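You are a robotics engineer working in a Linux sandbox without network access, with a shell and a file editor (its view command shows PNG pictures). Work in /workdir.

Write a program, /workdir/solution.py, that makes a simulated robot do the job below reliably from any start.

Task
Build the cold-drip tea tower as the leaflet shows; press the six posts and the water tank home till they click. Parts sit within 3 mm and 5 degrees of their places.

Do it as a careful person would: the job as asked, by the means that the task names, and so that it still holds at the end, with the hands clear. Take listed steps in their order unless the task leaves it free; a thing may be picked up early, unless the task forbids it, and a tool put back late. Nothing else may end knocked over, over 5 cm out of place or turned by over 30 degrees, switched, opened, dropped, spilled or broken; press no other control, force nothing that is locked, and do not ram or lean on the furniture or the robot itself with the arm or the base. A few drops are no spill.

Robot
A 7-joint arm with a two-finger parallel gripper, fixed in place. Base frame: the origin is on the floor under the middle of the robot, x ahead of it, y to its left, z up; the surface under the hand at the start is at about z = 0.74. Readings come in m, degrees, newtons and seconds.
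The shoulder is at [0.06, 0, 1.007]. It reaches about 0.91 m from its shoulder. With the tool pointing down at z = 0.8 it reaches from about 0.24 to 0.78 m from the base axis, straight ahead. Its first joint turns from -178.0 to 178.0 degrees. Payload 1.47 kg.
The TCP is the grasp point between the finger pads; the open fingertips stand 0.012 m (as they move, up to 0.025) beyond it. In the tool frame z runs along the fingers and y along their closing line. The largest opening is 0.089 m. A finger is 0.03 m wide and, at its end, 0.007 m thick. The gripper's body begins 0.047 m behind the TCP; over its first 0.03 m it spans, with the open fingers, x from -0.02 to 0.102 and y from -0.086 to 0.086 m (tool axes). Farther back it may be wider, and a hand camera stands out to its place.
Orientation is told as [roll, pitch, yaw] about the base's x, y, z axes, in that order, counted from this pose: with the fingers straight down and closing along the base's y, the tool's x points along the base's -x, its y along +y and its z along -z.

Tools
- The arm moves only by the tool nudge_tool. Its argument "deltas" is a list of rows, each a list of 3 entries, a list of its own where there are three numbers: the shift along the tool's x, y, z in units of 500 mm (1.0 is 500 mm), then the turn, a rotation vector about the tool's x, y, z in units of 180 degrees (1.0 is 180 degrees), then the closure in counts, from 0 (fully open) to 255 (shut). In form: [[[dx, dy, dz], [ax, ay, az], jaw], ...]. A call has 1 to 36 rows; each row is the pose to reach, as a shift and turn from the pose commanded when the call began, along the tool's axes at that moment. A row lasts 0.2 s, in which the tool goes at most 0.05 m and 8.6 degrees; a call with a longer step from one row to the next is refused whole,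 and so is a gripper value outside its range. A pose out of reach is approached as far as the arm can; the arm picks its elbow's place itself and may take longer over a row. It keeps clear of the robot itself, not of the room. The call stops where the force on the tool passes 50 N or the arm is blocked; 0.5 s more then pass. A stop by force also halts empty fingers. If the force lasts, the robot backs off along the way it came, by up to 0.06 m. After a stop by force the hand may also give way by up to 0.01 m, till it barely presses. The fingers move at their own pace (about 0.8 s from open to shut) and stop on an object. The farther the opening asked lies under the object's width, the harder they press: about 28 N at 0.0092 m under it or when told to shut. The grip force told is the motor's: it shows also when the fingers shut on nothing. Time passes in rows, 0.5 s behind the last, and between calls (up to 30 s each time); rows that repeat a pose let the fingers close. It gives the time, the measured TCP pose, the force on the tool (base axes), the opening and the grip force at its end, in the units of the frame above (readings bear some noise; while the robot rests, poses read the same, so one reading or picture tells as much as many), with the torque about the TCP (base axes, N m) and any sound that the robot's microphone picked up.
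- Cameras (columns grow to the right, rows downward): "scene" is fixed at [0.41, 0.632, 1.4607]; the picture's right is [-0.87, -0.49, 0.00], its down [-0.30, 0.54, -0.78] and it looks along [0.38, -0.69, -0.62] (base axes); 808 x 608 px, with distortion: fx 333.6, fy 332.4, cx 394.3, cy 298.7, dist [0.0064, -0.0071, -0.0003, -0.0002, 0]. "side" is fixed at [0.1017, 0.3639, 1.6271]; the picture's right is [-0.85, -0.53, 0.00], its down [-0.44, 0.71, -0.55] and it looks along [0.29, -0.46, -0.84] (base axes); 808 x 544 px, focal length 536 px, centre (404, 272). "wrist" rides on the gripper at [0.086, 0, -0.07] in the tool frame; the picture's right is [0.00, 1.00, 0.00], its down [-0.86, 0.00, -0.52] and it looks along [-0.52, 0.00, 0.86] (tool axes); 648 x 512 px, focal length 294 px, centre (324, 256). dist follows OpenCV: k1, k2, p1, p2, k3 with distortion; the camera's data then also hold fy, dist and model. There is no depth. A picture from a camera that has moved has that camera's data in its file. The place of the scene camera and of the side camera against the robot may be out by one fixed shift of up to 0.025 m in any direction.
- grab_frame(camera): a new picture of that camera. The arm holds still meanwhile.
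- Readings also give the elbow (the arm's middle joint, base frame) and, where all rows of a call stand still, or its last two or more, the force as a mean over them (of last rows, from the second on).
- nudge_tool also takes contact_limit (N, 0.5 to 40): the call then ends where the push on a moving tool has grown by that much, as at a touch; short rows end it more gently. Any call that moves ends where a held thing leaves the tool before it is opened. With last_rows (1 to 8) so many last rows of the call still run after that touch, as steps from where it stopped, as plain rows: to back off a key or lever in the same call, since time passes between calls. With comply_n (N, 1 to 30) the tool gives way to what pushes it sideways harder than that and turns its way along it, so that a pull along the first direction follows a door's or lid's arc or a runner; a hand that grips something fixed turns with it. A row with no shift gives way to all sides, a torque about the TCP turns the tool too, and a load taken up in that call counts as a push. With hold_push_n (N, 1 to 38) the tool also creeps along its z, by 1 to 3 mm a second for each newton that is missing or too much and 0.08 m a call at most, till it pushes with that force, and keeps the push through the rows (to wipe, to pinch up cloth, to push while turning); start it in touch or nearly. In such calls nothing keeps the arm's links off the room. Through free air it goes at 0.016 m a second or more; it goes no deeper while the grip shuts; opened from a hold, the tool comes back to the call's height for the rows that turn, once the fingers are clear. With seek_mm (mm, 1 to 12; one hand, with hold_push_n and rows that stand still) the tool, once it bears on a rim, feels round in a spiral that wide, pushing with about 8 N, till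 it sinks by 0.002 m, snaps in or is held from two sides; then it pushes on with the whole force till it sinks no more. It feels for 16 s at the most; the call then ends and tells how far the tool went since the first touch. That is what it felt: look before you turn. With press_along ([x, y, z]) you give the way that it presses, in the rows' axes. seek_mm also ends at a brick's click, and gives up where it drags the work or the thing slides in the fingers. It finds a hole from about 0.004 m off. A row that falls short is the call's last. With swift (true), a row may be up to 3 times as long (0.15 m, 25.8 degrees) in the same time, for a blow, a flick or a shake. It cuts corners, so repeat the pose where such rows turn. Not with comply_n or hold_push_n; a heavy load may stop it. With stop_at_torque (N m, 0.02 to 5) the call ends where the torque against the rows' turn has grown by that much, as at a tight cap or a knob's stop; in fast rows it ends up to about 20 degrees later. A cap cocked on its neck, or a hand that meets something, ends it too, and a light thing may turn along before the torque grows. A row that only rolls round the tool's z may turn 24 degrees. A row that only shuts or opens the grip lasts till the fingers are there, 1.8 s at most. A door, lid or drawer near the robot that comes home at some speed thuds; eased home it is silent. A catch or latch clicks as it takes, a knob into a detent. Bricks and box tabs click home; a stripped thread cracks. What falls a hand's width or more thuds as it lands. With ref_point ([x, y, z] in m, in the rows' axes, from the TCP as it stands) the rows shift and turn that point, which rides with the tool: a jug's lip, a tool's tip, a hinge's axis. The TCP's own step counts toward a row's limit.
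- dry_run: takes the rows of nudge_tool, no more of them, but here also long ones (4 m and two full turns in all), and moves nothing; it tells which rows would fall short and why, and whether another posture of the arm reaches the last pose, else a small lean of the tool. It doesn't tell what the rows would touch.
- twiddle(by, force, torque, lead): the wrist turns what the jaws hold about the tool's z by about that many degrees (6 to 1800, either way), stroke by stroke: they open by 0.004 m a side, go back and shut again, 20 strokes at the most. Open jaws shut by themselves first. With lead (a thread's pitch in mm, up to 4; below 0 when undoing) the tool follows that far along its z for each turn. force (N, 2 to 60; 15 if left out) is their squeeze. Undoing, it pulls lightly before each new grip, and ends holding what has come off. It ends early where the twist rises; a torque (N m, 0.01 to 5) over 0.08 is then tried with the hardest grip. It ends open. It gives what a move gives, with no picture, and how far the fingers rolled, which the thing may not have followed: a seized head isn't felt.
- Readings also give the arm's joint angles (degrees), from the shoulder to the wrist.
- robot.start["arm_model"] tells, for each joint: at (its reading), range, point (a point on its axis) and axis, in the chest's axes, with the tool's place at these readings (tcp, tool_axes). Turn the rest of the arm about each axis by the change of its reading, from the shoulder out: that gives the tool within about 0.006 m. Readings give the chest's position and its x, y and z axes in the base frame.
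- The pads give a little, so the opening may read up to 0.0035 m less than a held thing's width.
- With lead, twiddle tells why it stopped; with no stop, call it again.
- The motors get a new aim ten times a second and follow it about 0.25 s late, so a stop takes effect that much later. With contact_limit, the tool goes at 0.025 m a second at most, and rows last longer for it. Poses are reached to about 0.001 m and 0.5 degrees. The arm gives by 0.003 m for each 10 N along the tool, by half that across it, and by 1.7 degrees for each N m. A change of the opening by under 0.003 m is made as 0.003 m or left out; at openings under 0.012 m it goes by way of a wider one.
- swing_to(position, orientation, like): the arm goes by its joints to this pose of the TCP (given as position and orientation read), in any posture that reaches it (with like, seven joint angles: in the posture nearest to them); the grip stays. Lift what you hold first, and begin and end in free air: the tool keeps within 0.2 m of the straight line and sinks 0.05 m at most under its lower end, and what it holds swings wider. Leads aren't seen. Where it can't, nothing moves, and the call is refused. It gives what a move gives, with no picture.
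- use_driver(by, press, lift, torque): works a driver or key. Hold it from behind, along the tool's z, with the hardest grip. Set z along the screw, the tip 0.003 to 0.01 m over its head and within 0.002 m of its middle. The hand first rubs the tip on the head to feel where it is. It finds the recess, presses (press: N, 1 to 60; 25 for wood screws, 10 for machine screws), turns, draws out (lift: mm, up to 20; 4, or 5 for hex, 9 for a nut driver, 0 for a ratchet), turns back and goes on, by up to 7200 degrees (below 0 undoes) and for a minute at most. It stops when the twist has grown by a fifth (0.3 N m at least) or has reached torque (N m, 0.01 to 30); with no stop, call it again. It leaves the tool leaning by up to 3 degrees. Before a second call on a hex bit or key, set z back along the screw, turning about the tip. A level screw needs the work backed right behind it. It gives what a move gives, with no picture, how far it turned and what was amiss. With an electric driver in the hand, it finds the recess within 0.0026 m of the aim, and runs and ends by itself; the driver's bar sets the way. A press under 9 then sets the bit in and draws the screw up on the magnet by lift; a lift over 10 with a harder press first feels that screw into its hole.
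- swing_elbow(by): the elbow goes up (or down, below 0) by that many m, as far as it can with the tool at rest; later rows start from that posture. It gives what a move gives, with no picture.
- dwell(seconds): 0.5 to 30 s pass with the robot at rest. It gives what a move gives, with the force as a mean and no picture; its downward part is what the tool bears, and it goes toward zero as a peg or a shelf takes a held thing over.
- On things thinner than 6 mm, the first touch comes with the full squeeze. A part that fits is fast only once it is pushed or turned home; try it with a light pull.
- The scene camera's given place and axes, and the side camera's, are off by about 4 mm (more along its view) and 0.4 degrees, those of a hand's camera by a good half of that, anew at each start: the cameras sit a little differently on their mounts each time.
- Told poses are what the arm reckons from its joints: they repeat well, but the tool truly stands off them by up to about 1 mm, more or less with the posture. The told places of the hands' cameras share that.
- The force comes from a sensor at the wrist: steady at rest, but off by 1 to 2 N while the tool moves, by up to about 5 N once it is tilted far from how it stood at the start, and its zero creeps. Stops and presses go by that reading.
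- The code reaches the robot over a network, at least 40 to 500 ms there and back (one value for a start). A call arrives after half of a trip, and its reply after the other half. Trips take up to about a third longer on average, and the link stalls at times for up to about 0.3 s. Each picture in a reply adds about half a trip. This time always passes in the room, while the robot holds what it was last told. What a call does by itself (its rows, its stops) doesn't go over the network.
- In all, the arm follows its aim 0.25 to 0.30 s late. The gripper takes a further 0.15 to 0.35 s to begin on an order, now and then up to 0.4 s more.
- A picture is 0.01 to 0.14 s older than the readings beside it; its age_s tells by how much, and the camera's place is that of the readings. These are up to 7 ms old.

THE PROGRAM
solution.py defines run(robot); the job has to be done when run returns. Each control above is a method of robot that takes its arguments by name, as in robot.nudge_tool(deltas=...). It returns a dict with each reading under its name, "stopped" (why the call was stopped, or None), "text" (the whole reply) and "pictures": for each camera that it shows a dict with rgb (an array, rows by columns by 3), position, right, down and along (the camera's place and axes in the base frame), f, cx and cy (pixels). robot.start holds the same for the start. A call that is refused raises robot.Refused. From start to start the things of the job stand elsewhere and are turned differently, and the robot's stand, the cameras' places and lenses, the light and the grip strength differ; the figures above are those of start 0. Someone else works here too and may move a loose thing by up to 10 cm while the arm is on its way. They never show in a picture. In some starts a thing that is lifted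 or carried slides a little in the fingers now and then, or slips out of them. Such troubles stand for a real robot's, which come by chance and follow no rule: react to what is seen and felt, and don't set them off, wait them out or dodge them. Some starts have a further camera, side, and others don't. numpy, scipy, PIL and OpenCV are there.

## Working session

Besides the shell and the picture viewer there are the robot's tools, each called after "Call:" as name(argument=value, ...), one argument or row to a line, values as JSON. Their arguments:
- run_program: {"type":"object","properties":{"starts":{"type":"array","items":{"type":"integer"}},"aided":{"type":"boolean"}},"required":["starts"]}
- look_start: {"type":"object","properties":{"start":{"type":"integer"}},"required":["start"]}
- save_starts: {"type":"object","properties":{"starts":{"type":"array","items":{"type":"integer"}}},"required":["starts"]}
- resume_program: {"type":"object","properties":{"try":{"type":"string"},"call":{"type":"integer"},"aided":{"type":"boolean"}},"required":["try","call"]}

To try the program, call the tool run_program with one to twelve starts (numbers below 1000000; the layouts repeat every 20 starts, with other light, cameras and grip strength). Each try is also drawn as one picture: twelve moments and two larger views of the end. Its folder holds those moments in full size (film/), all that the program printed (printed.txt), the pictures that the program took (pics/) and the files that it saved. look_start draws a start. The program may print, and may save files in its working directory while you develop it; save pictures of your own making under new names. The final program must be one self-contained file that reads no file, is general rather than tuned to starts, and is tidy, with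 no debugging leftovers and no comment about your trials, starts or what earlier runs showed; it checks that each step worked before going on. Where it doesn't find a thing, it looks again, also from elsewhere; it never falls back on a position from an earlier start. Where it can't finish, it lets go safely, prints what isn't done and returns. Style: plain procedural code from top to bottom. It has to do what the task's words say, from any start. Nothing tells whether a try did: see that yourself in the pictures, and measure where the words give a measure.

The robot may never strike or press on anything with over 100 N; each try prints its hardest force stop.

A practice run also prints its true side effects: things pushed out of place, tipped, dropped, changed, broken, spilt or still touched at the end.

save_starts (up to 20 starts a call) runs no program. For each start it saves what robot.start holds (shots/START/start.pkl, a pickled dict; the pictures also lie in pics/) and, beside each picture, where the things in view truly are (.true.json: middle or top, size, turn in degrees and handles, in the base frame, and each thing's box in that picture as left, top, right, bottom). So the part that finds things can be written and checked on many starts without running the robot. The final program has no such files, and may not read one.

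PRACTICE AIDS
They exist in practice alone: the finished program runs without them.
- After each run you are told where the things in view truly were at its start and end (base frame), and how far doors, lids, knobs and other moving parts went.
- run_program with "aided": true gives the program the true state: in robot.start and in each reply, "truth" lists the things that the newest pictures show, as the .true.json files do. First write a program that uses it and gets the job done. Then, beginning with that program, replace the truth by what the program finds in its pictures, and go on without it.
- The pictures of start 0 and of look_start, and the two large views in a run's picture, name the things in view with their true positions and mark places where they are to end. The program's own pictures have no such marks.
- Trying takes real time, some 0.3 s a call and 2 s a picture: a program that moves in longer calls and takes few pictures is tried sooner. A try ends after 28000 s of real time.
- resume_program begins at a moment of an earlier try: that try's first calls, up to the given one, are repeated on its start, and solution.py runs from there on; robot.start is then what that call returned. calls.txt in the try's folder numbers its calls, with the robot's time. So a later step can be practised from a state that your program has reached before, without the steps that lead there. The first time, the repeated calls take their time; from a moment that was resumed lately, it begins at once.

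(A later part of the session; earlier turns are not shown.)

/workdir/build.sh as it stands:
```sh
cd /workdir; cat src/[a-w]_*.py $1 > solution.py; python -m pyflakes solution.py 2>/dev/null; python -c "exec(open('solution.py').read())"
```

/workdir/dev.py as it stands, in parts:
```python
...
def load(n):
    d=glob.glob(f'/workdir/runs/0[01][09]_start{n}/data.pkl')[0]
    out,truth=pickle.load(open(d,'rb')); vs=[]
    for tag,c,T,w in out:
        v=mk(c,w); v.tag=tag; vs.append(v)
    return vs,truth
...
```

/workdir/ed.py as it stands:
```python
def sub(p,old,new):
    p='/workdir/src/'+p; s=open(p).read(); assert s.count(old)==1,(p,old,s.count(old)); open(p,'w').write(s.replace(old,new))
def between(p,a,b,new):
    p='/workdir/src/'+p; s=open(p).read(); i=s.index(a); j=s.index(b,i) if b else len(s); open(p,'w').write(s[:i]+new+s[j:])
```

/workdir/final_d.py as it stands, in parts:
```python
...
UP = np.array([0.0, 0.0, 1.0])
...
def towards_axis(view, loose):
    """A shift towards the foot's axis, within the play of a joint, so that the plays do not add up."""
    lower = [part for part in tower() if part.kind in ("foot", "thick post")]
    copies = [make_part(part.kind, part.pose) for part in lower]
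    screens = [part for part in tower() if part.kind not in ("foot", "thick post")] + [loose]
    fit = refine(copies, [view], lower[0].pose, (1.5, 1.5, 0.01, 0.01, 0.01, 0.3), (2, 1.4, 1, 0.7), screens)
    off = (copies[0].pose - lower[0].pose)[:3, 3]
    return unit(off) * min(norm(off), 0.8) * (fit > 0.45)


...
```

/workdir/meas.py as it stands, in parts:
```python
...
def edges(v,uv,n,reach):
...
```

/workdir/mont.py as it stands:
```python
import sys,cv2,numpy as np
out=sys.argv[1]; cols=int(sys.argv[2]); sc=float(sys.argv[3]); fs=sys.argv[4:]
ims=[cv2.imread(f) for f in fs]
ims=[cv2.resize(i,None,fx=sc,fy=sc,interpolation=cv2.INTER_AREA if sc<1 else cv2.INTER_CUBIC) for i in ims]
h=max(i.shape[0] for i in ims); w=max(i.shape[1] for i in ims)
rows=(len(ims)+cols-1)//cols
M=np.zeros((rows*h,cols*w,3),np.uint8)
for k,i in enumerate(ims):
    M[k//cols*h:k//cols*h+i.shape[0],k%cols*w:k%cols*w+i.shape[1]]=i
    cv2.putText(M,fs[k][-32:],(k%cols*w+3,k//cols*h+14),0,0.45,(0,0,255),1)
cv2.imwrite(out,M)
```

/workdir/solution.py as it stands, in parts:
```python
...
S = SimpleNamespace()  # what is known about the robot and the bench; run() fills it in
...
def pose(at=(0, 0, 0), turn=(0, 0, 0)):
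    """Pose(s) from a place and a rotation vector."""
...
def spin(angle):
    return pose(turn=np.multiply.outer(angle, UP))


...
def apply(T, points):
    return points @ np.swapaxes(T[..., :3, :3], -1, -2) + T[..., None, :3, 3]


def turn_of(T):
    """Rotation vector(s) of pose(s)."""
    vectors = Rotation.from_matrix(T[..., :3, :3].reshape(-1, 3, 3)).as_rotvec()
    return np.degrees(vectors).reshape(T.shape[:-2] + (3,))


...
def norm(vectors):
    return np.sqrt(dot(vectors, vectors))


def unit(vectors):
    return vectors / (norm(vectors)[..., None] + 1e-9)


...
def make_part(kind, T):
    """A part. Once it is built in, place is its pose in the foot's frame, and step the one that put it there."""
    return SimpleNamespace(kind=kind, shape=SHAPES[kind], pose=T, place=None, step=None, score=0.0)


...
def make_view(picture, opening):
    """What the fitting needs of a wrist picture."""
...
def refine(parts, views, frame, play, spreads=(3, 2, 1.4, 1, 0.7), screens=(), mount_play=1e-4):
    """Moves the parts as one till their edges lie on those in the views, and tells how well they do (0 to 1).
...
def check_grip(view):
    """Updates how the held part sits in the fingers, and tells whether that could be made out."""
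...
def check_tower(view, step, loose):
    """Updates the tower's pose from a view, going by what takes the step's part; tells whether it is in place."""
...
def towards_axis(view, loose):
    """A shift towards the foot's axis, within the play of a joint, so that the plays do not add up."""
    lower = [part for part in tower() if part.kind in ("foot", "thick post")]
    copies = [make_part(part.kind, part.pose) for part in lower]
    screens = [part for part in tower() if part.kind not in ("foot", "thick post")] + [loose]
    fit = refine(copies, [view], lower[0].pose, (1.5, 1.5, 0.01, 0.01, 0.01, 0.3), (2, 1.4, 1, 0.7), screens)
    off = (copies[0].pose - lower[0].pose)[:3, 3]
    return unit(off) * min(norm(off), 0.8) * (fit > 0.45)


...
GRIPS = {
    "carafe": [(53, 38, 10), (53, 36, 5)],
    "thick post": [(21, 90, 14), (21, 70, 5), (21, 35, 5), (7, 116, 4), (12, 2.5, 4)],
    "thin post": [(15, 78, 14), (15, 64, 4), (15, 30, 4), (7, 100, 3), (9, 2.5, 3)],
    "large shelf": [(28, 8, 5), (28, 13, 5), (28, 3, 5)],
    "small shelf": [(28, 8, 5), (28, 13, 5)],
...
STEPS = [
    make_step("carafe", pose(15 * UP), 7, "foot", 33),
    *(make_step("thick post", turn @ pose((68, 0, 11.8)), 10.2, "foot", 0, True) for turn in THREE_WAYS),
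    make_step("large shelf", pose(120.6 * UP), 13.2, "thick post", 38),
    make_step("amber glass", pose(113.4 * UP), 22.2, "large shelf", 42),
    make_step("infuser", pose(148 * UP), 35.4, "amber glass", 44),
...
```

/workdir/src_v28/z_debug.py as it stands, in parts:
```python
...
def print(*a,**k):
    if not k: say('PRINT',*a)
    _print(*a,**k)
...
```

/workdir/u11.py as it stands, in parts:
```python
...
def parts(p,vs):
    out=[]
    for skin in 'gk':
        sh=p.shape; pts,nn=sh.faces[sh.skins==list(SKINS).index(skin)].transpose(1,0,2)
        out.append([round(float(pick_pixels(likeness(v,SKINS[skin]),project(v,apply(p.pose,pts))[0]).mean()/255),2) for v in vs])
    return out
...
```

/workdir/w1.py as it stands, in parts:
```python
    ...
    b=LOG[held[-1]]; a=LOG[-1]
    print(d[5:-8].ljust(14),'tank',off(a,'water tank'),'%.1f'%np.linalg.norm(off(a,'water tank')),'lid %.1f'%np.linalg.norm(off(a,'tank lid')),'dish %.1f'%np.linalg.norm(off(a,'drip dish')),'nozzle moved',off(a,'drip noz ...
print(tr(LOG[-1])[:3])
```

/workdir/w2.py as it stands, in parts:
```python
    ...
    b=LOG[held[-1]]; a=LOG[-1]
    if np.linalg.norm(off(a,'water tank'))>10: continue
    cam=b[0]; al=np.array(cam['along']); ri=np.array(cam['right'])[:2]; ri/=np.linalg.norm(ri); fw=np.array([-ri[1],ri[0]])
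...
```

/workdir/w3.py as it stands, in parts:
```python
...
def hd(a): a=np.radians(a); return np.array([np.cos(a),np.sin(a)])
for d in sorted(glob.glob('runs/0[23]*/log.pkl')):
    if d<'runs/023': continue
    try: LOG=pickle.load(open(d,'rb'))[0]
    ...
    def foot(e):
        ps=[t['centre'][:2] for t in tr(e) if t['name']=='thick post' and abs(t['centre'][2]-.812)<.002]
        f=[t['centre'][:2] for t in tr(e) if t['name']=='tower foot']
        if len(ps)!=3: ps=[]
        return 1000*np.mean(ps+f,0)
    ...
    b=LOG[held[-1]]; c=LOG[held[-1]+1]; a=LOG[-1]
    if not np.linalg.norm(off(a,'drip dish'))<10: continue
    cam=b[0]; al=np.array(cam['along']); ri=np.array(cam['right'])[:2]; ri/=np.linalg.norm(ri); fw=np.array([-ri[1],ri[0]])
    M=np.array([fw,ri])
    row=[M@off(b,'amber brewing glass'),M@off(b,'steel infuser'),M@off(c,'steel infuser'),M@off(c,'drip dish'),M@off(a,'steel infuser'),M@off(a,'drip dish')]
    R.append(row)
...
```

View /workdir/runs/039_start3005/film.png

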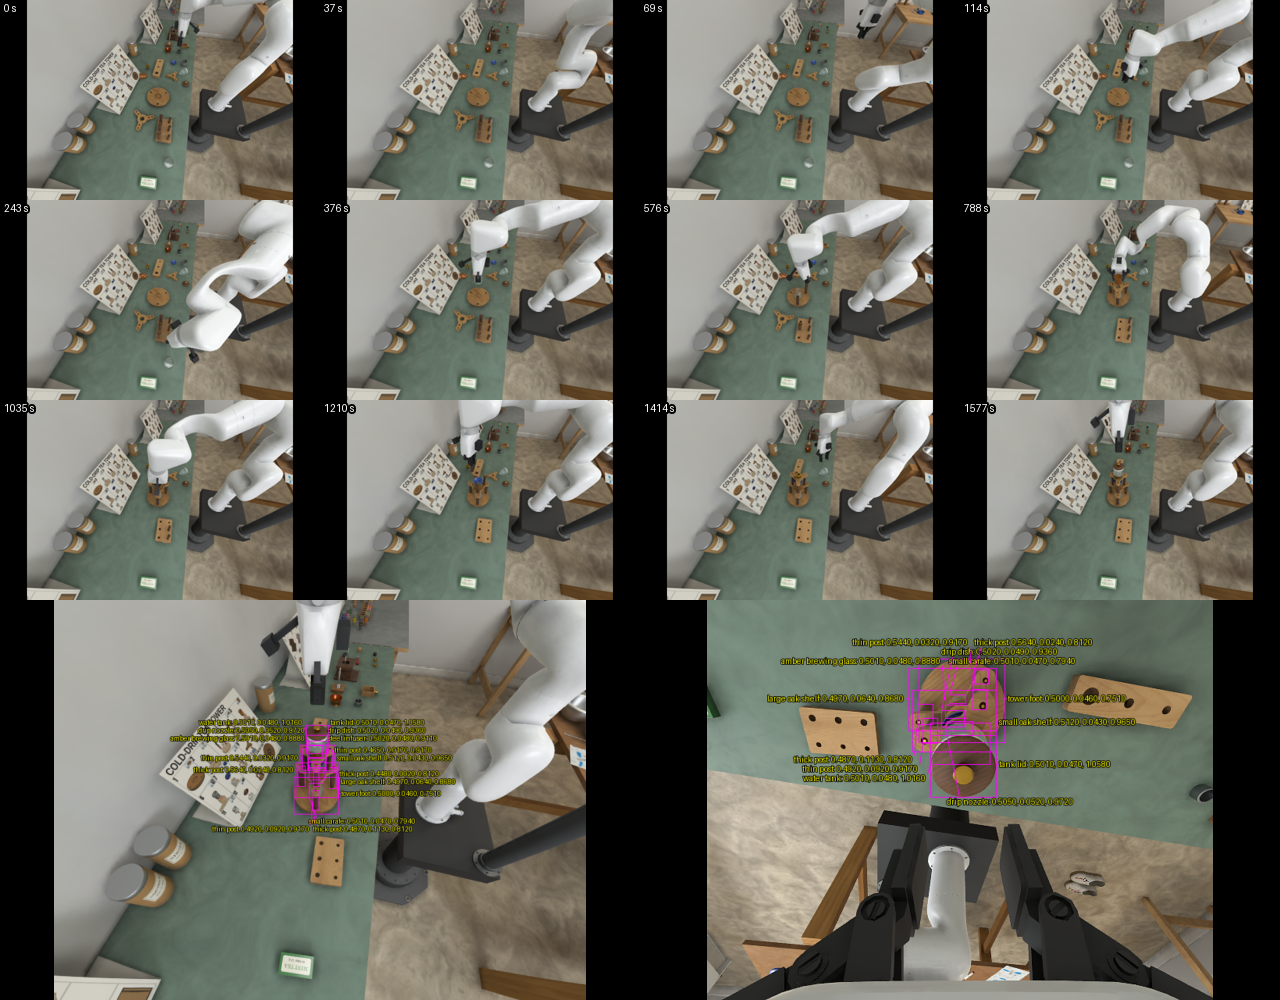

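```bash
cd /workdir; sed -n 365,600p solution.py; ls runs/039_start3005/pics | grep png | sort -n | tr '\n' ' '; cat runs/039_start3005/pics/$(ls runs/039_start3005/pics | grep json | sort -n | tail -1)
```

```text
    across, down = cv2.Scharr(image, -1, 1, 0) / level, cv2.Scharr(image, -1, 0, 1) / level
    slopes = np.dstack([(across ** 2 - down ** 2).sum(2), (2 * across * down).sum(2)])
    view = SimpleNamespace(told=told, tool=told @ inv(WRIST_CAMERA), image=np.float16(image), slopes=slopes, kept={},
                           focal=picture["f"], centre=np.array([picture["cx"], picture["cy"]]) - 0.5,
                           open=np.pad(np.ones_like(picture["rgb"][4:-4, 4:-4, 0]), 4))
    view.grain = np.median(np.sqrt(norm(slopes)))
    balls = hand_balls(opening)
    mask_out(view, apply(view.tool, balls[:, :3]), balls[:, 3])
    return view


def mask_out(view, centres, radii):
    """Marks what some balls cover in a view as not to be seen."""
    pixels, depths = project(view, centres)
    for pixel, (depth, radius) in zip(pixels.astype(int).tolist(), np.broadcast(depths, radii)):
        if depth > 2 * radius:
            cv2.circle(view.open, pixel, int(view.focal * (radius + 1) / depth), 0, -1)


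def camera_of(view):
    return view.told @ S.mount_error


def project(view, points):
    """Pixels and depths of points."""
    camera = camera_of(view)
    local = (points - camera[:3, 3]) @ camera[:3, :3]
    depths = local[..., 2]
    return view.centre + view.focal * local[..., :2] / np.maximum(depths, 1)[..., None], depths


def pick_pixels(image, pixels):
    """The image's values at pixels; beyond its border, those at the border."""
    column = np.clip(pixels[..., 0] + 0.5, 0, image.shape[1] - 1).astype(int)
    return image[np.clip(pixels[..., 1] + 0.5, 0, image.shape[0] - 1).astype(int), column]


def in_sight(view, points):
    """Which points lie in the picture and clear of the hand."""
    pixels, depths = project(view, points)
    return (depths > 20) & (pick_pixels(view.open, pixels) > 0)


def unhidden(view, points, screens):
    """Which points the camera sees past the given parts."""
    rays = unit(camera_of(view)[:3, 3] - points)
    steps = np.cumsum(np.linspace(1.5, 11, 36))
    screens = [part for part in screens if part.kind not in CLEAR]
    gaps = distance_to(screens, points[:, None] + steps[:, None] * rays[:, None]).min(1)
    return in_sight(view, points) & (gaps > -0.6)


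def eye_in(poses, view):
    """The camera's place in the frame of each pose."""
    return (inv(poses) @ camera_of(view))[..., :3, 3]


def facing_edges(view, kind, poses):
    """Which of a part's edge samples are on its outline, or on a side that faces the camera."""
    points, _, one, other = SHAPES[kind].edges.transpose(1, 0, 2)
    first, second = (eye_in(poses, view) @ normals.T > dot(points, normals) for normals in (one, other))
    return np.where(dot(one, other) > 0.995, first != second, first | second | (kind in CLEAR))


def visible_edges(view, parts, screens):
    """Points and directions of the parts' edges and outlines that show in the view."""
    edges = np.vstack([carry(part.pose, part.shape.edges[facing_edges(view, part.kind, part.pose), :2])
                       for part in parts])
    return edges[unhidden(view, edges[:, 0], parts + screens)]


def match_edges(view, edges, spread):
    """For each edge sample: the pixel offset of the likeliest edge in the picture, its weight (0 to 1),
    and how the sample's own offset grows as it shifts in the room."""
    pixels, depths = project(view, edges[:, 0])
    along = unit(project(view, edges[:, 0] + 0.1 * edges[:, 1])[0] - pixels)
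    normal = along[:, ::-1] * (1, -1)
    steps = np.arange(-2 * spread - 1, 2 * spread + 1.1, 0.5)
    line = np.float32(pixels[:, None] + steps[:, None] * normal[:, None])
    slopes = cv2.remap(view.slopes, line, None, cv2.INTER_CUBIC)
    double = np.stack([normal[:, 0] ** 2 - normal[:, 1] ** 2, 2 * normal[:, 0] * normal[:, 1]], -1)
    strength = np.sqrt(np.maximum(dot(slopes, double[:, None]), 0))
    before, peak, after = strength[:, :-2], strength[:, 1:-1], strength[:, 2:]
    offsets = steps[1:-1] + 0.25 * (before - after) / np.minimum(before - 2 * peak + after, -1e-9)
    weights = (peak > np.maximum(before, after)) * peak ** 2 / (peak ** 2 + (3 * view.grain) ** 2)
    weights = weights * np.exp(-0.5 * (offsets / spread) ** 2)
    best = np.arange(len(edges)), (weights * peak ** 0.5).argmax(1)
    pull = np.column_stack([view.focal * normal, -dot(normal, pixels - view.centre)]) / depths[:, None]
    return np.where(weights[best] > 0, offsets[best], 0), weights[best], pull @ camera_of(view)[:3, :3].T


def levers(frame, points, pull):
    """How the offsets grow with a shift along, and a turn about, each of the frame's axes."""
    return np.hstack([pull @ frame[:3, :3], np.radians(np.cross(points - frame[:3, 3], pull)) @ frame[:3, :3]])


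def refine(parts, views, frame, play, spreads=(3, 2, 1.4, 1, 0.7), screens=(), mount_play=1e-4):
    """Moves the parts as one till their edges lie on those in the views, and tells how well they do (0 to 1).

    play says how far they may be off along and about the frame's axes, mount_play the same for the camera's mount.
    """
    stiffness = 1 / np.append(play, mount_play * np.ones(6)) ** 2
    total, fit = np.zeros(12), 0.0
    for spread in spreads:
        shown = [(view, visible_edges(view, parts, list(screens))) for view in views]
        shown = [(view, edges) for view, edges in shown if len(edges)]
        if sum(len(edges) for _, edges in shown) < 15:
            return 0.0
        for _ in range(2):
            rows, offsets, weights = [], [], []
            for view, edges in shown:
                offset, weight, pull = match_edges(view, edges, spread)
                rows.append(np.hstack([levers(frame, edges[:, 0], pull), -levers(camera_of(view), edges[:, 0], pull)]))
                offsets.append(offset)
                weights.append(weight)
            rows, offsets, weights = np.vstack(rows), np.hstack(offsets), np.hstack(weights)
            weighted = rows.T * weights / spread ** 2
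            step = np.linalg.solve(weighted @ rows + np.diag(stiffness), weighted @ offsets - stiffness * total)
            total += step
            shift = frame @ pose(step[:3], step[3:6]) @ inv(frame)
            S.mount_error = S.mount_error @ pose(step[6:9], step[9:])
            for part in parts:
                part.pose = shift @ part.pose
            shown = [(view, carry(shift, edges)) for view, edges in shown]
            fit = weights.mean()
    return fit


# ---------------------------------------------------------------- finding the parts

# Colour of each skin against the bench's green, as (warmth, purpleness, brightness): middle and spread.
TONES = dict(oak=((0.70, 0.07, -0.15), (0.10, 0.05, 0.30)), walnut=((0.60, 0.22, -0.80), (0.18, 0.07, 0.30)),
             brass=((1.20, -0.50, -0.30), (0.40, 0.22, 0.70)), amber=((0.90, 0.17, -0.50), (0.25, 0.09, 0.18)),
             steel=((0.03, 0.21, -0.25), (0.05, 0.04, 0.30)), blue=((-0.60, 0.48, -0.35), (0.25, 0.14, 0.50)),
             cork=((0.60, 0.08, -0.15), (0.18, 0.05, 0.22)), white=((0.06, 0.20, 0.50), (0.05, 0.05, 0.15)),
             dark=((0.50, 0.10, -1.40), (0.80, 0.40, 0.45)), glass=((0.00, 0.11, 0.08), (0.05, 0.035, 0.20)),
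             bench=((0.00, 0.00, -0.15), (0.03, 0.025, 0.50)))
MARKS = {"foot": "oak", "large shelf": "oak", "small shelf": "oak", "thick post": "walnut", "thin post": "walnut",
         "lid": "walnut", "carafe": "cork", "amber glass": "amber", "infuser": "steel", "dish": "blue",
         "nozzle": "brass", "tank": "white"}
TILE, REACH = 60, 930
ONLY_TURN = 0.01, 0.01, 0.01, 0.01, 0.01, 4  # play for a fit that only turns a part about its axis


def tones_of(view):
    red, green, blue = np.log(view.image + np.float32(4), dtype=np.float32).transpose(2, 0, 1)
    return np.dstack([red - blue, red + blue - 2 * green, green])


def learn_green(views):
    """The bench's colour: the commonest of the greens."""
    tones = np.vstack([tones_of(view)[::4, ::4][view.open[::4, ::4] > 0] for view in views])
    tones = tones[(tones[:, 1] < -0.12) & (np.abs(tones[:, 0]) < 0.3)]
    if len(tones) < 2000:
        raise Trouble("the bench is not in sight")
    S.green = np.median(tones, 0)
    S.green = np.median(tones[norm((tones - S.green)[:, :2]) < 0.05], 0)


def likeness(view, skin):
    """How much each pixel looks like the skin (0 to 255); the hand and the border look like nothing."""
    if skin not in view.kept:
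        tones = tones_of(view) - np.float32(S.green)
        bench = norm(tones[..., :2]) < 0.04
        if bench.mean() > 0.05:
            tones[..., 2] -= np.median(tones[bench, 2])
        middle, spread = np.float32(TONES[skin])
        off = cv2.transform(((tones - middle) / spread) ** 2, np.full((1, 3), 0.2))
        view.kept[skin] = np.uint8(255 / (1 + off * off * off)) * view.open
    return view.kept[skin]


def bench_spots(centre, count, step):
    """A square grid of points on the bench."""
    steps = (np.arange(count) - (count - 1) / 2) * step
    return np.stack(np.meshgrid(centre[0] + steps, centre[1] + steps, [S.table], indexing="ij"), -1)[:, :, 0]


def top_view(views, skin, spots, height):
    """The mean likeness to a skin over the views, at a height above each spot."""
    total, seen = np.zeros((2,) + spots.shape[:-1])
    for view in views:
        points = spots + height * UP
        sees = in_sight(view, points)
        total += sees * pick_pixels(likeness(view, skin), project(view, points)[0])
        seen += sees
    return total / 255 / np.maximum(seen, 1)


def attitudes(kind, any_way):
    """Ways in which a part can rest on the bench, or lean on something, as poses over the origin."""
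    shape = SHAPES[kind]
    step = np.degrees(8 / shape.radius)
    if kind in HOLES:
        turns = spin(np.arange(0, 120, step))
        if any_way:
            turns = np.vstack([turns] + [pose(turn=15 * way) @ turns for way in heading(np.arange(0.0, 360, 45))])
    else:
        tilts = np.arange(181.0)
        heights = -apply(pitch(tilts) @ spin(90), shape.edges[:, 0] - shape.middle)[..., 2].min(1)
        tilts = tilts[::15] if any_way else tilts[heights == ndimage.minimum_filter1d(heights, 9)]
        counts = [max(1, int(360 * np.sin(np.radians(tilt)) / step)) for tilt in tilts]
        turns = np.vstack([spin(np.arange(count) * 360 / count) @ pitch(tilt) @ spin(90)
                           for tilt, count in zip(tilts, counts)])
    poses = turns @ pose(-shape.middle)
    poses[:, 2, 3] -= apply(poses, shape.edges[:, 0])[..., 2].min(1)
    return poses


def edge_likeness(view, slack):
    """How much of an edge lies within slack pixels (0 to 255), in a layer for each of eight directions."""
    if slack not in view.kept:
        square = np.maximum(view.slopes @ np.float32(heading(np.arange(0.0, 360, 45))[:, :2].T), 0)
        layers = cv2.dilate(np.uint8(255 * square / (square + (4 * view.grain) ** 2)), np.ones((2 * slack + 1,) * 2))
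        view.kept[slack] = np.ascontiguousarray(layers.transpose(2, 0, 1) * view.open)
    return view.kept[slack]


def layers_of(view, starts, ends):
    """The layer for the direction that each edge has in the view."""
    return np.round(bearing(project(view, ends)[0] - project(view, starts)[0]) / 22.5 + 4).astype(int) % 8


def some_of(samples, usable):
    """Up to 32 usable samples for each pose, and which of the 32 are real."""
    order = np.argsort(~usable, axis=1, kind="stable")[:, :32]
    return samples[order], np.take_along_axis(usable, order, 1)


def sweep(view, image, points, real, shifts, layers=0):
    """The image's mean (0 to 1) over the real points of each pose, for each shift of that pose."""
    def index(pixels):
        return np.round(pixels).astype(int) @ (1, image.shape[-1])

    moves = index(project(view, points[0, 0] + shifts)[0] - project(view, points[0, 0])[0])
    places = np.where(real, index(project(view, points)[0]) + layers * view.open.size, -image.size)
000_scene.png 000_side.png 000_wrist.png 006_wrist.png 010_wrist.png 013_wrist.png 017_wrist.png 021_wrist.png 024_wrist.png 028_wrist.png 031_wrist.png 035_wrist.png 039_wrist.png 042_wrist.png 046_wrist.png 049_wrist.png 053_wrist.png 057_wrist.png 060_wrist.png 064_wrist.png 068_wrist.png 071_wrist.png 075_wrist.png 079_wrist.png 082_wrist.png 086_wrist.png 091_wrist.png 095_wrist.png 100_wrist.png 105_wrist.png 109_wrist.png 112_wrist.png 116_wrist.png 119_wrist.png 123_wrist.png 126_wrist.png 130_wrist.png 133_wrist.png 137_wrist.png 140_wrist.png 146_wrist.png 149_wrist.png 153_wrist.png 158_wrist.png 163_wrist.png 166_wrist.png 170_wrist.png 173_wrist.png 177_wrist.png 194_wrist.png 201_wrist.png 215_wrist.png 218_wrist.png 222_wrist.png 227_wrist.png 238_wrist.png 245_wrist.png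 262_wrist.png 267_wrist.png 270_wrist.png 274_wrist.png 293_wrist.png 301_wrist.png 315_wrist.png 320_wrist.png 323_wrist.png 327_wrist.png 345_wrist.png 352_wrist.png 366_wrist.png 369_wrist.png 372_wrist.png 377_wrist.png 392_wrist.png 399_wrist.png 412_wrist.png 418_wrist.png 424_wrist.png 433_wrist.png 452_wrist.png 459_wrist.png 472_wrist.png 477_wrist.png 480_wrist.png 485_wrist.png 499_wrist.png 506_wrist.png 521_wrist.png 526_wrist.png 529_wrist.png 533_wrist.png 551_wrist.png 558_wrist.png 572_wrist.png 577_wrist.png 580_wrist.png 584_wrist.png 598_wrist.png 605_wrist.png 622_wrist.png 625_wrist.png 628_wrist.png 632_wrist.png 654_wrist.png 660_wrist.png 676_wrist.png 681_wrist.png 684_wrist.png 688_wrist.png 709_wrist.png 716_wrist.png 732_wrist.png 736_wrist.png 739_wrist.png 744_wrist.png 760_wrist.png 767_wrist.png 781_wrist.png 784_wrist.png 788_wrist.png 795_wrist.png 811_wrist.png 818_wrist.png 830_wrist.png 833_wrist.png 838_wrist.png 841_wrist.png 848_wrist.png 868_wrist.png 875_wrist.png 893_wrist.png 898_wrist.png 901_wrist.png 905_wrist.png 922_wrist.png 927_wrist.png 940_wrist.png {"position": [0.5861, 0.0638, 1.208], "right": [0.1845, -0.9829, -0.0025], "down": [-0.8365, -0.1583, 0.5247], "along": [-0.516, -0.0946, -0.8513], "f": 294.3, "cx": 324.0, "cy": 256.0, "age_s": 0.091}
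```

```bash
cd /workdir; p=runs/039_start3005/pics; python mont.py v/m.png 4 0.6 $(for n in 452 459 472 499 506 521 551 558 572 598 605 622 654 660 676 732; do echo $p/${n}_wrist.png; done); sed -n 335,366p solution.py
```

```text
def fingertip(opening):
    """How far the fingertips stand beyond the TCP."""
    return np.sqrt(55.0 ** 2 - (opening / 2 - 9.0) ** 2) - 30.0


def hand_balls(opening):
    """The hand as balls (x, y, z, radius) in the tool frame, for one opening or for each of several."""
    if np.ndim(opening):
        openings, which = np.unique(opening, return_inverse=True)
        return np.array([hand_balls(one) for one in openings])[which]
    y, z = opening / 2, fingertip(opening)
    half = [(x, y + out, z - back, 2) for x in np.linspace(-13, 13, 5) for out in (2, 5.5) for back in (2, 7)]
    half += [(x, y + out, z - back, 4) for x in (-11, -4, 4, 11) for out in (4, 12) for back in (13, 21, 29, 37, 45)]
    half += [(0, y + 11, z - 52, 12), (0, y + 21, z - 61, 12), (0, y + 32, z - 72, 12)]
    half += [(0, (y + 30) / 2, (z - 110) / 2, 12), (97, 9, -82, 19)]
    half += [(3.5, out, height, 24) for out in (10, 30) for height in (-68, -95, -125)]
    whole = [(-42, 0, -100, 24), (55, 0, -110, 12), (75, 0, -98, 12)]
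    whole += [(0, 0, -165, 40), (0, -38, -168, 18), (0, 0, -205, 40)]
    return np.vstack([half, np.multiply(half, (1, -1, 1, 1)), whole])


# ---------------------------------------------------------------- pictures and fitting

def make_view(picture, opening):
    """What the fitting needs of a wrist picture."""
    told = pose(1000 * np.array(picture["position"]))
    told[:3, :3] = Rotation.from_matrix(np.transpose([picture[k] for k in ("right", "down", "along")])).as_matrix()
    image = cv2.GaussianBlur(picture["rgb"].astype(np.float32), (0, 0), 0.7)
    level = 32 * (cv2.GaussianBlur(image.mean(2), (0, 0), 5)[..., None] + 40)
    across, down = cv2.Scharr(image, -1, 1, 0) / level, cv2.Scharr(image, -1, 0, 1) / level
    slopes = np.dstack([(across ** 2 - down ** 2).sum(2), (2 * across * down).sum(2)])
```

View /workdir/v/m.png

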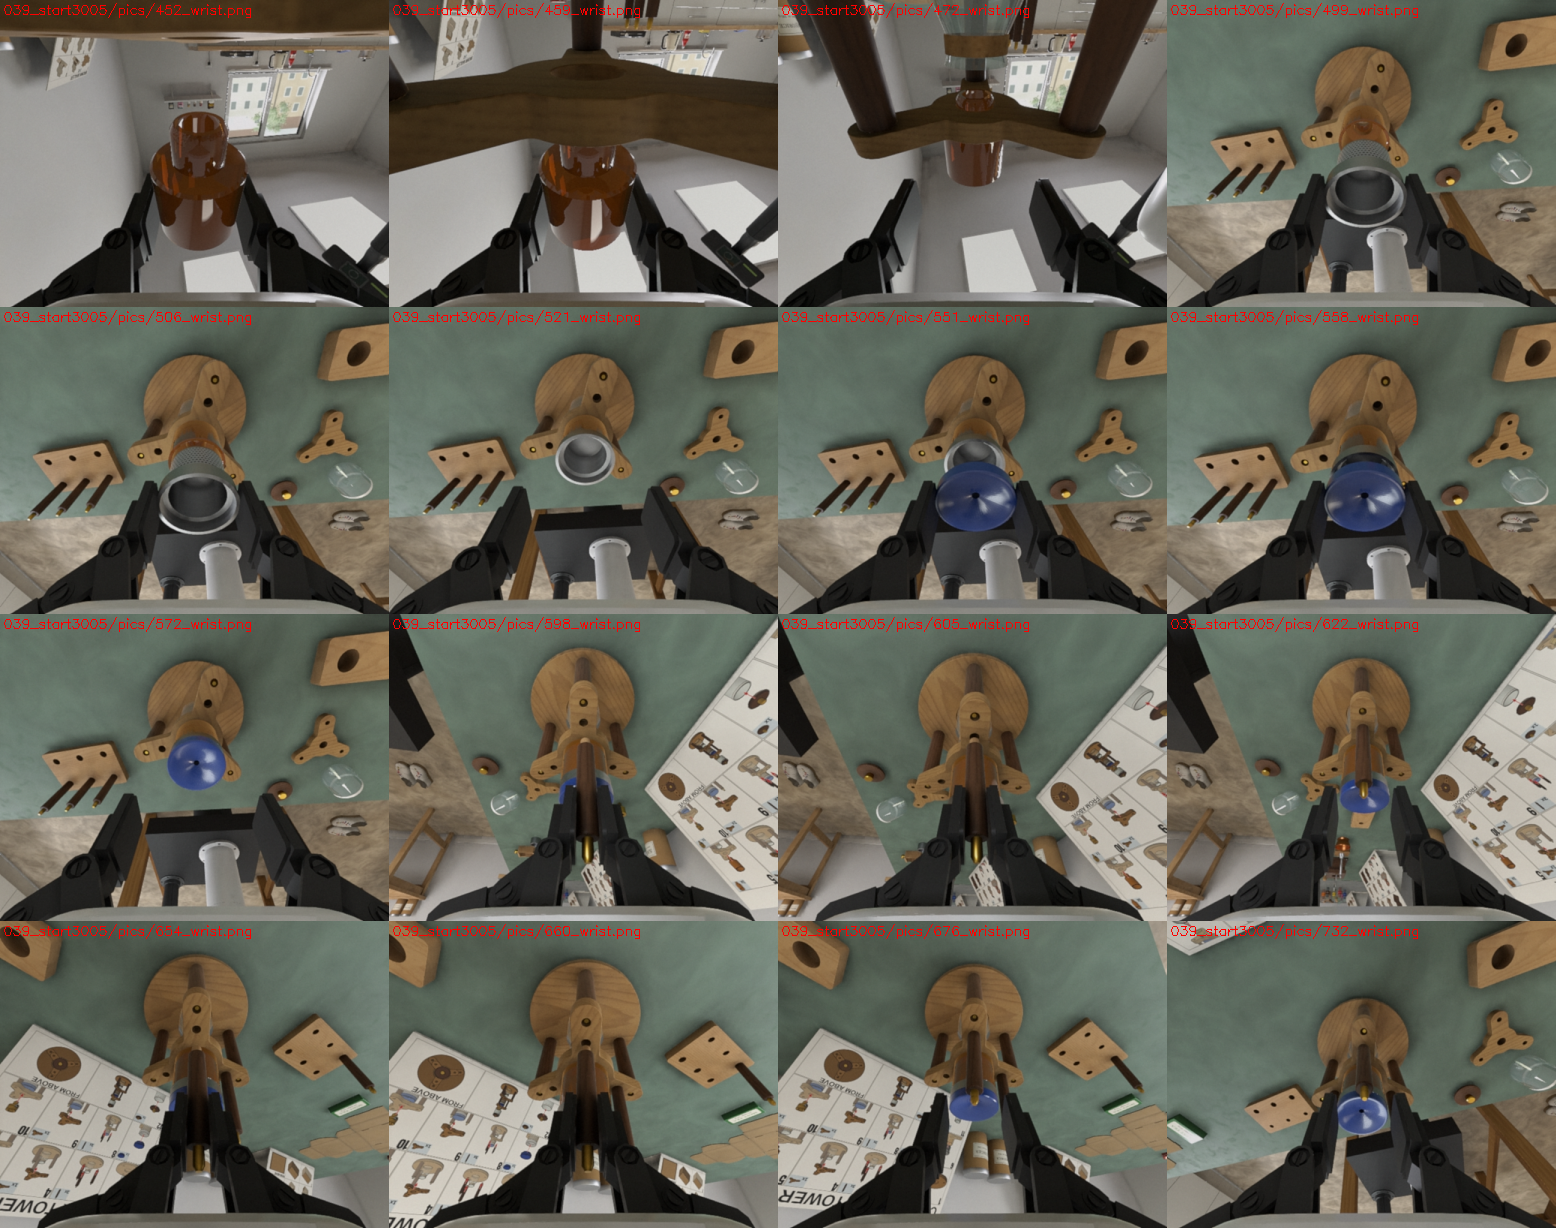

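```bash
cd /workdir; export OMP_NUM_THREADS=1 OPENBLAS_NUM_THREADS=1; cat > w4.py <<'E'
import json,sys
exec(open('solution.py').read())
np.set_printoptions(precision=1,suppress=True,linewidth=200)
d='runs/039_start3005/pics/'
def V(n,op):
    c=json.load(open(d+'%03d_wrist.json'%n)); c['rgb']=cv2.imread(d+'%03d_wrist.png'%n)[...,::-1].copy(); return make_view(c,op)
S.mount_error=np.eye(4); S.table=740.
F=pose((499.7,46.3,740))@spin(131)
def build(n):
    ps=[make_part('foot',F)]+[make_part(s.kind,F@s.place) for s in STEPS[:n]]
    return ps
vs=[V(521,76),V(572,76),V(622,37),V(676,37),V(732,37),V(412,50)]
ps=build(5); low=[p for p in ps if p.kind in('foot','thick post')]
for _ in range(2): print(refine(low,vs,F,(1,1,.5,.01,.01,.5),screens=[p for p in build(8) if p.kind not in ('foot','thick post')],mount_play=np.array([1,1,1,.2,.2,.2])), (low[0].pose-F)[:3,3], S.mount_error[:3,3],turn_of(S.mount_error))
for n,op,k in [(521,76,7),(551,54,7),(558,54,7),(572,76,8),(622,37,8),(676,37,8),(732,37,11),(760,28,11),(781,50,12)]:
    v=V(n,op); ps=build(k); low=[p for p in ps if p.kind in('foot','thick post')]
    rest=[p for p in ps if p.kind not in('foot','thick post')]
    f=refine(low,[v],F,(1.5,1.5,.01,.01,.01,.3),screens=rest); fo=(low[0].pose-F)[:2,3]
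    out=''
    for p in rest:
        if p.kind in('large shelf','amber glass','infuser','dish'):
            T=p.pose; g=refine([p],[v],T,(1.5,1.5,.01,.01,.01,.3),screens=[q for q in ps if q is not p]); out+=' %s %s %.2f'%(p.kind,(p.pose-T)[:2,3]-fo,g)
    print(n,'foot',fo,'%.2f'%f,out)
E
python w4.py; awk '$1>=470 && $1<=600 {printf "%s:%s:%s ", $1,$2,substr($4,1,2)}' runs/039_start3005/calls.txt
```

```text
0.2913417545971264 [0.6 0.7 0.1] [ 0.3 -0.5  1. ] [-0.1 -0.3 -0.2]
0.3035503190275271 [ 0.6  0.7 -0.1] [ 0.8 -0.8  1.2] [-0.1 -0.4 -0.2]
521 foot [0.5 0.4] 0.32  large shelf [ 0.6 -1.3] 0.09 amber glass [-0.9 -2.4] 0.46 infuser [ 2.9 -1. ] 0.59
551 foot [0.9 0. ] 0.34  large shelf [-0.2 -1.4] 0.09 amber glass [-1.3 -2.4] 0.37 infuser [ 0.4 -0.5] 0.20
558 foot [0.8 0.1] 0.33  large shelf [-0.3 -0.9] 0.10 amber glass [-2.1 -0.8] 0.35 infuser [-0.9 -0.3] 0.15
572 foot [0.6 0.7] 0.33  large shelf [-0.3 -1.4] 0.09 amber glass [ 2.9 -0.9] 0.40 infuser [-0.3  0. ] 0.50 dish [ 4.  -1.1] 0.71
622 foot [0.4 0.8] 0.29  large shelf [ 0.1 -2.6] 0.13 amber glass [1.8 0.7] 0.33 infuser [ 1.  -0.7] 0.13 dish [2.  0.1] 0.31
676 foot [0.6 0.7] 0.33  large shelf [0.5 0.7] 0.14 amber glass [ 0.5 -0.4] 0.50 infuser [-0.5  2.1] 0.37 dish [0.  0.7] 0.55
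732 foot [0.6 1. ] 0.30  large shelf [ 0.3 -1.1] 0.10 amber glass [ 2.4 -1.4] 0.37 infuser [ 1.6 -1.5] 0.26 dish [ 2.  -0.2] 0.65
760 foot [0.9 0.9] 0.30  large shelf [-0.2 -0.9] 0.10 amber glass [ 0.3 -1.4] 0.36 infuser [-0.  -1.3] 0.35 dish [-2.9 -0.6] 0.21
781 foot [0.8 1.1] 0.34  large shelf [-0.3 -1.3] 0.11 amber glass [-0.5 -2. ] 0.46 infuser [-1.5 -1.7] 0.35 dish [-1.  -1.8] 0.43
470:885.5:nu 471:887.2:nu 472:889.0:nu 473:890.9:nu 474:892.2:dw 475:892.5:gr 476:896.1:sw 477:898.0:sw 478:899.4:sw 479:900.7:dw 480:901.0:gr 481:904.4:sw 482:905.7:dw 483:906.1:gr 484:912.5:nu 485:914.4:sw 486:915.7:dw 487:916.1:gr 488:918.5:nu 489:920.5:nu 490:922.2:nu 491:923.2:nu 492:924.3:nu 493:926.4:nu 494:928.0:nu 495:929.5:nu 496:931.4:nu 497:935.1:nu 498:936.4:sw 499:938.7:nu 500:941.5:nu 501:942.8:sw 502:944.0:nu 503:945.4:dw 504:945.7:gr 505:948.5:nu 506:949.5:nu 507:950.6:nu 508:951.7:nu 509:952.7:nu 510:954.0:dw 511:954.3:gr 512:956.2:nu 513:957.2:nu 514:958.2:nu 515:959.3:nu 516:960.8:nu 517:962.2:nu 518:963.5:nu 519:964.8:nu 520:966.2:nu 521:967.8:nu 522:969.7:nu 523:971.5:nu 524:972.9:dw 525:973.2:gr 526:983.0:sw 527:984.2:sw 528:985.6:dw 529:985.9:gr 530:989.0:sw 531:990.3:dw 532:990.6:gr 533:1000.0:nu 534:1001.3:sw 535:1002.7:dw 536:1003.0:gr 537:1005.5:nu 538:1007.3:nu 539:1009.0:nu 540:1010.0:nu 541:1011.0:nu 542:1012.1:nu 543:1013.1:nu 544:1015.0:nu 545:1016.7:nu 546:1018.1:nu 547:1020.3:nu 548:1023.2:nu 549:1024.5:dw 550:1024.8:gr 551:1027.3:nu 552:1028.4:nu 553:1029.5:nu 554:1030.5:nu 555:1031.6:nu 556:1032.9:dw 557:1033.2:gr 558:1035.0:nu 559:1036.0:nu 560:1037.1:nu 561:1038.2:nu 562:1039.6:nu 563:1040.9:nu 564:1042.5:nu 565:1043.6:nu 566:1045.1:nu 567:1047.2:nu 568:1049.2:nu 569:1051.3:nu 570:1052.9:nu 571:1054.8:nu 572:1056.1:dw 573:1056.4:gr 574:1066.9:sw 575:1068.2:dw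 576:1068.6:gr 577:1071.5:sw 578:1072.8:dw 579:1073.2:gr 580:1083.5:nu 581:1087.0:sw 582:1088.2:dw 583:1088.6:gr 584:1091.0:nu 585:1093.1:nu 586:1095.0:nu 587:1096.0:nu 588:1097.0:nu 589:1098.1:nu 590:1099.2:nu 591:1101.0:nu 592:1102.7:nu 593:1104.2:nu 594:1106.0:nu 595:1110.1:nu 596:1111.5:sw 597:1113.8:nu 598:1117.8:nu 599:1119.1:sw 600:1123.2:nu 
```

```bash
cd /workdir; export OMP_NUM_THREADS=1 OPENBLAS_NUM_THREADS=1; sed -i 's/spin(131)/spin(101)/' w4.py; python w4.py
```

```text
0.633557021656159 [0.7 0.5 0.3] [-2.8  0.9  0.8] [ 0.1  0.2 -0. ]
0.6325935951624259 [0.7 0.5 0.4] [-3.1  1.   0.7] [ 0.1  0.3 -0.1]
521 foot [0.5 0.4] 0.78  large shelf [0.7 0.1] 0.72 amber glass [2.2 0. ] 0.43 infuser [2. 1.] 0.71
551 foot [0.9 0.1] 0.78  large shelf [0.6 0.1] 0.72 amber glass [2.2 0.2] 0.42 infuser [1.7 1. ] 0.44
558 foot [0.8 0.3] 0.73  large shelf [0.6 0. ] 0.66 amber glass [ 1.3 -0.3] 0.38 infuser [0.5 0.3] 0.17
572 foot [0.8 0.5] 0.78  large shelf [0.6 0.1] 0.72 amber glass [ 0.4 -0.9] 0.31 infuser [-1.2  2.4] 0.47 dish [2.9 1.1] 0.73
622 foot [0.7 0.3] 0.59  large shelf [0.6 0.3] 0.63 amber glass [2.3 1.7] 0.42 infuser [2.5 0.5] 0.34 dish [2.3 1.8] 0.45
676 foot [1.  0.6] 0.60  large shelf [ 0.5 -0.1] 0.56 amber glass [1.  1.3] 0.55 infuser [2.  0.9] 0.29 dish [2.  0.5] 0.56
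732 foot [0.6 0.5] 0.61  large shelf [0.2 0.6] 0.64 amber glass [0.3 0.1] 0.44 infuser [1.2 0.5] 0.35 dish [-1.3 -1.1] 0.29
760 foot [0.9 0.5] 0.60  large shelf [0.2 0.5] 0.70 amber glass [-0.3  0. ] 0.46 infuser [-0.5  0.6] 0.30 dish [0.6 0.7] 0.18
781 foot [0.8 0.4] 0.64  large shelf [0.2 0.5] 0.68 amber glass [-0.7 -0. ] 0.64 infuser [-0.8  0.5] 0.40 dish [1.8 0.3] 0.56
```

```bash
cd /workdir; export OMP_NUM_THREADS=1 OPENBLAS_NUM_THREADS=1; cat >> w4.py <<'E'
print('-----')
for n,op,k,kind in [(499,54,6,'infuser'),(506,54,6,'infuser'),(521,76,6,'infuser'),(551,54,7,'dish'),(558,54,7,'dish'),(572,76,7,'dish')]:
    v=V(n,op); ps=build(k); low=[p for p in ps if p.kind in('foot','thick post')]
    rest=[p for p in ps if p.kind not in('foot','thick post')]
    st=STEPS[k]; best=[]
    for h in ([0] if op>60 else [st.depth+6,st.depth+30]):
        p=make_part(kind,pose(h*UP)@F@st.place); g=refine([p],[v],p.pose,(2,2,2,.01,.01,.01),screens=ps); best.append((g,(p.pose-F@st.place)[:3,3],p))
    g,o,p=max(best,key=lambda b:b[0])
    f=refine(low,[v],F,(1.5,1.5,.01,.01,.01,.3),screens=rest+[p]); fo=(low[0].pose-F)[:3,3]
    T=v.tool@pose(55*UP*(op>60))
    print(n,kind,'tool',T[:3,3]-F[:3,3],T[:3,2]*100,'foot',fo,'part-foot',o-fo,'%.2f'%g)
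E
python w4.py | sed -n '/-----/,$p'
```

```text
-----
499 infuser tool [  1.7   0.8 273.2] [  -0.1    0.4 -100. ] foot [0.8 0.3 0. ] part-foot [ 0.8  0.6 66. ] 0.59
506 infuser tool [  2.9   0.8 249.5] [   0.1   -0.5 -100. ] foot [0.8 0.4 0. ] part-foot [ 1.7  0.3 42.2] 0.58
521 infuser tool [  0.9   1.1 206.6] [   0.1   -0.1 -100. ] foot [0.5 0.4 0. ] part-foot [ 1.7  1.  -0.5] 0.71
551 dish tool [  3.1   0.3 256.4] [   0.4    0.8 -100. ] foot [0.9 0.1 0. ] part-foot [ 3.2  0.6 38.4] 0.71
558 dish tool [  2.7   1.5 232.7] [  -0.2   -0.2 -100. ] foot [0.8 0.3 0. ] part-foot [ 2.4  1.2 14.4] 0.63
572 dish tool [  2.1   1.6 218.2] [  -0.2   -0.2 -100. ] foot [0.8 0.5 0. ] part-foot [ 2.8  1.1 -0.2] 0.74
```

```bash
cd /workdir; export OMP_NUM_THREADS=1 OPENBLAS_NUM_THREADS=1; cat > w5.py <<'E'
import pickle,glob,sys
from multiprocessing import Pool
src=open('solution.py').read().replace('min(norm(off), 0.8)','norm(off)')
exec(src)
np.set_printoptions(precision=1,suppress=True,linewidth=200)
NAMES={'amber glass':'amber brewing glass','infuser':'steel infuser','dish':'drip dish','lid':'tank lid','tank':'water tank'}
def tr(e):
    t=e[5] or []
    return t.get('things',[]) if isinstance(t,dict) else t
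def one(d):
    LOG,_,S.mount_error,S.table=pickle.load(open(d,'rb')); out=[]
    if not tr(LOG[-1]): return out
    for kind in NAMES:
        held=[i for i,e in enumerate(LOG) if e[4] and e[4][0]==kind]
        if not held: continue
        e=LOG[held[-1]]; T={t['name']:t for t in tr(e)}
        if NAMES[kind] not in T or 'tower foot' not in T: continue
        ps=[t['centre'][:2] for t in tr(e) if t['name']=='thick post' and abs(t['centre'][2]-.812)<.002]
        foot=1000*np.mean((ps if len(ps)==3 else [])+[T['tower foot']['centre'][:2]],0)
        true=1000*np.array(T[NAMES[kind]]['centre'][:2])-foot
        if norm(true)>8: continue
        S.parts=[]
        for k,P,pl in e[3]: p=make_part(k,P); p.place=pl; S.parts.append(p)
        S.held=next(p for p in S.parts if p.kind==kind); S.grip=e[4][1]; S.origin=np.eye(4); S.jarred=False; S.width=GRIPS[kind][0][0]
        c=dict(e[0]); c['rgb']=cv2.imdecode(e[1],1); v=make_view(c,e[2]); step=next(s for s in STEPS if s.kind==kind)
        check_grip(v); ok=check_tower(v,step,S.held); off=towards_axis(v,S.held)[:2]
        ed=S.held.shape.edges[:,0]; mid=apply(S.held.pose,((ed.min(0)+ed.max(0))/2)[None])[0]
        aim=true+(S.parts[0].pose[:2,3]-mid[:2])
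        out.append((kind,aim,off,d))
    return out
ds=[d for d in sorted(glob.glob('runs/0[23]*/log.pkl')) if d>'runs/023' and '036' not in d]
R=sum(Pool(4).map(one,ds),[])
for kind in NAMES:
    r=[x for x in R if x[0]==kind]; A=np.array([x[1] for x in r]); O=np.array([x[2] for x in r])
    s='%-12s n %d  none %d |off| %s '%(kind,len(r),(norm(O)==0).sum(),np.percentile(norm(O),[50,90,100]))
    for cap in (0,.8,1.2,1.5,2,3):
        E=norm(A+unit(O)*np.minimum(norm(O),cap)[:,None]); s+=' cap%.1f: %.2f/%.1f'%(cap,np.sqrt((E**2).mean()),E.max())
    print(s)
E
time timeout 400 python w5.py
```

```text
amber glass  n 30  none 0 |off| [0.6 0.9 1.3]  cap0.0: 0.84/1.9 cap0.8: 0.91/2.3 cap1.2: 0.93/2.3 cap1.5: 0.93/2.3 cap2.0: 0.93/2.3 cap3.0: 0.93/2.3
infuser      n 29  none 0 |off| [0.9 1.5 1.7]  cap0.0: 1.21/2.2 cap0.8: 0.84/1.7 cap1.2: 0.78/1.7 cap1.5: 0.75/1.7 cap2.0: 0.75/1.7 cap3.0: 0.75/1.7
dish         n 29  none 0 |off| [0.7 1.4 2.1]  cap0.0: 1.14/2.2 cap0.8: 0.75/1.5 cap1.2: 0.67/1.5 cap1.5: 0.66/1.5 cap2.0: 0.66/1.5 cap3.0: 0.66/1.5
lid          n 26  none 0 |off| [1.3 1.6 2. ]  cap0.0: 1.53/2.6 cap0.8: 0.98/1.8 cap1.2: 0.84/1.7 cap1.5: 0.79/1.7 cap2.0: 0.80/1.7 cap3.0: 0.80/1.7
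tank         n 26  none 10 |off| [0.4 1.3 1.7]  cap0.0: 1.39/2.3 cap0.8: 1.12/2.0 cap1.2: 1.09/2.0 cap1.5: 1.08/2.0 cap2.0: 1.08/2.0 cap3.0: 1.08/2.0
real	0m51.995s
user	1m38.527s
sys	0m2.707s
```

```bash
cd /workdir; f=$(grep -l "def towards_axis" src/*.py); python - "$(basename $f)" <<'E'
import sys
from ed import *
sub(sys.argv[1],'min(norm(off), 0.8)','min(norm(off), 2)')
sub(sys.argv[1],"A shift towards the foot's axis, within the play of a joint, so that the plays do not add up.","A small shift towards the foot's axis, so that the plays of the joints do not add up.")
E
sh build.sh; awk 'length>120' solution.py; diff final_d.py solution.py; cp solution.py final_e.py; cp -r src src_v29
```

```text
1336c1336
<     """A shift towards the foot's axis, within the play of a joint, so that the plays do not add up."""
---
>     """A small shift towards the foot's axis, so that the plays of the joints do not add up."""
1342c1342
<     return unit(off) * min(norm(off), 0.8) * (fit > 0.45)
---
>     return unit(off) * min(norm(off), 2) * (fit > 0.45)
```

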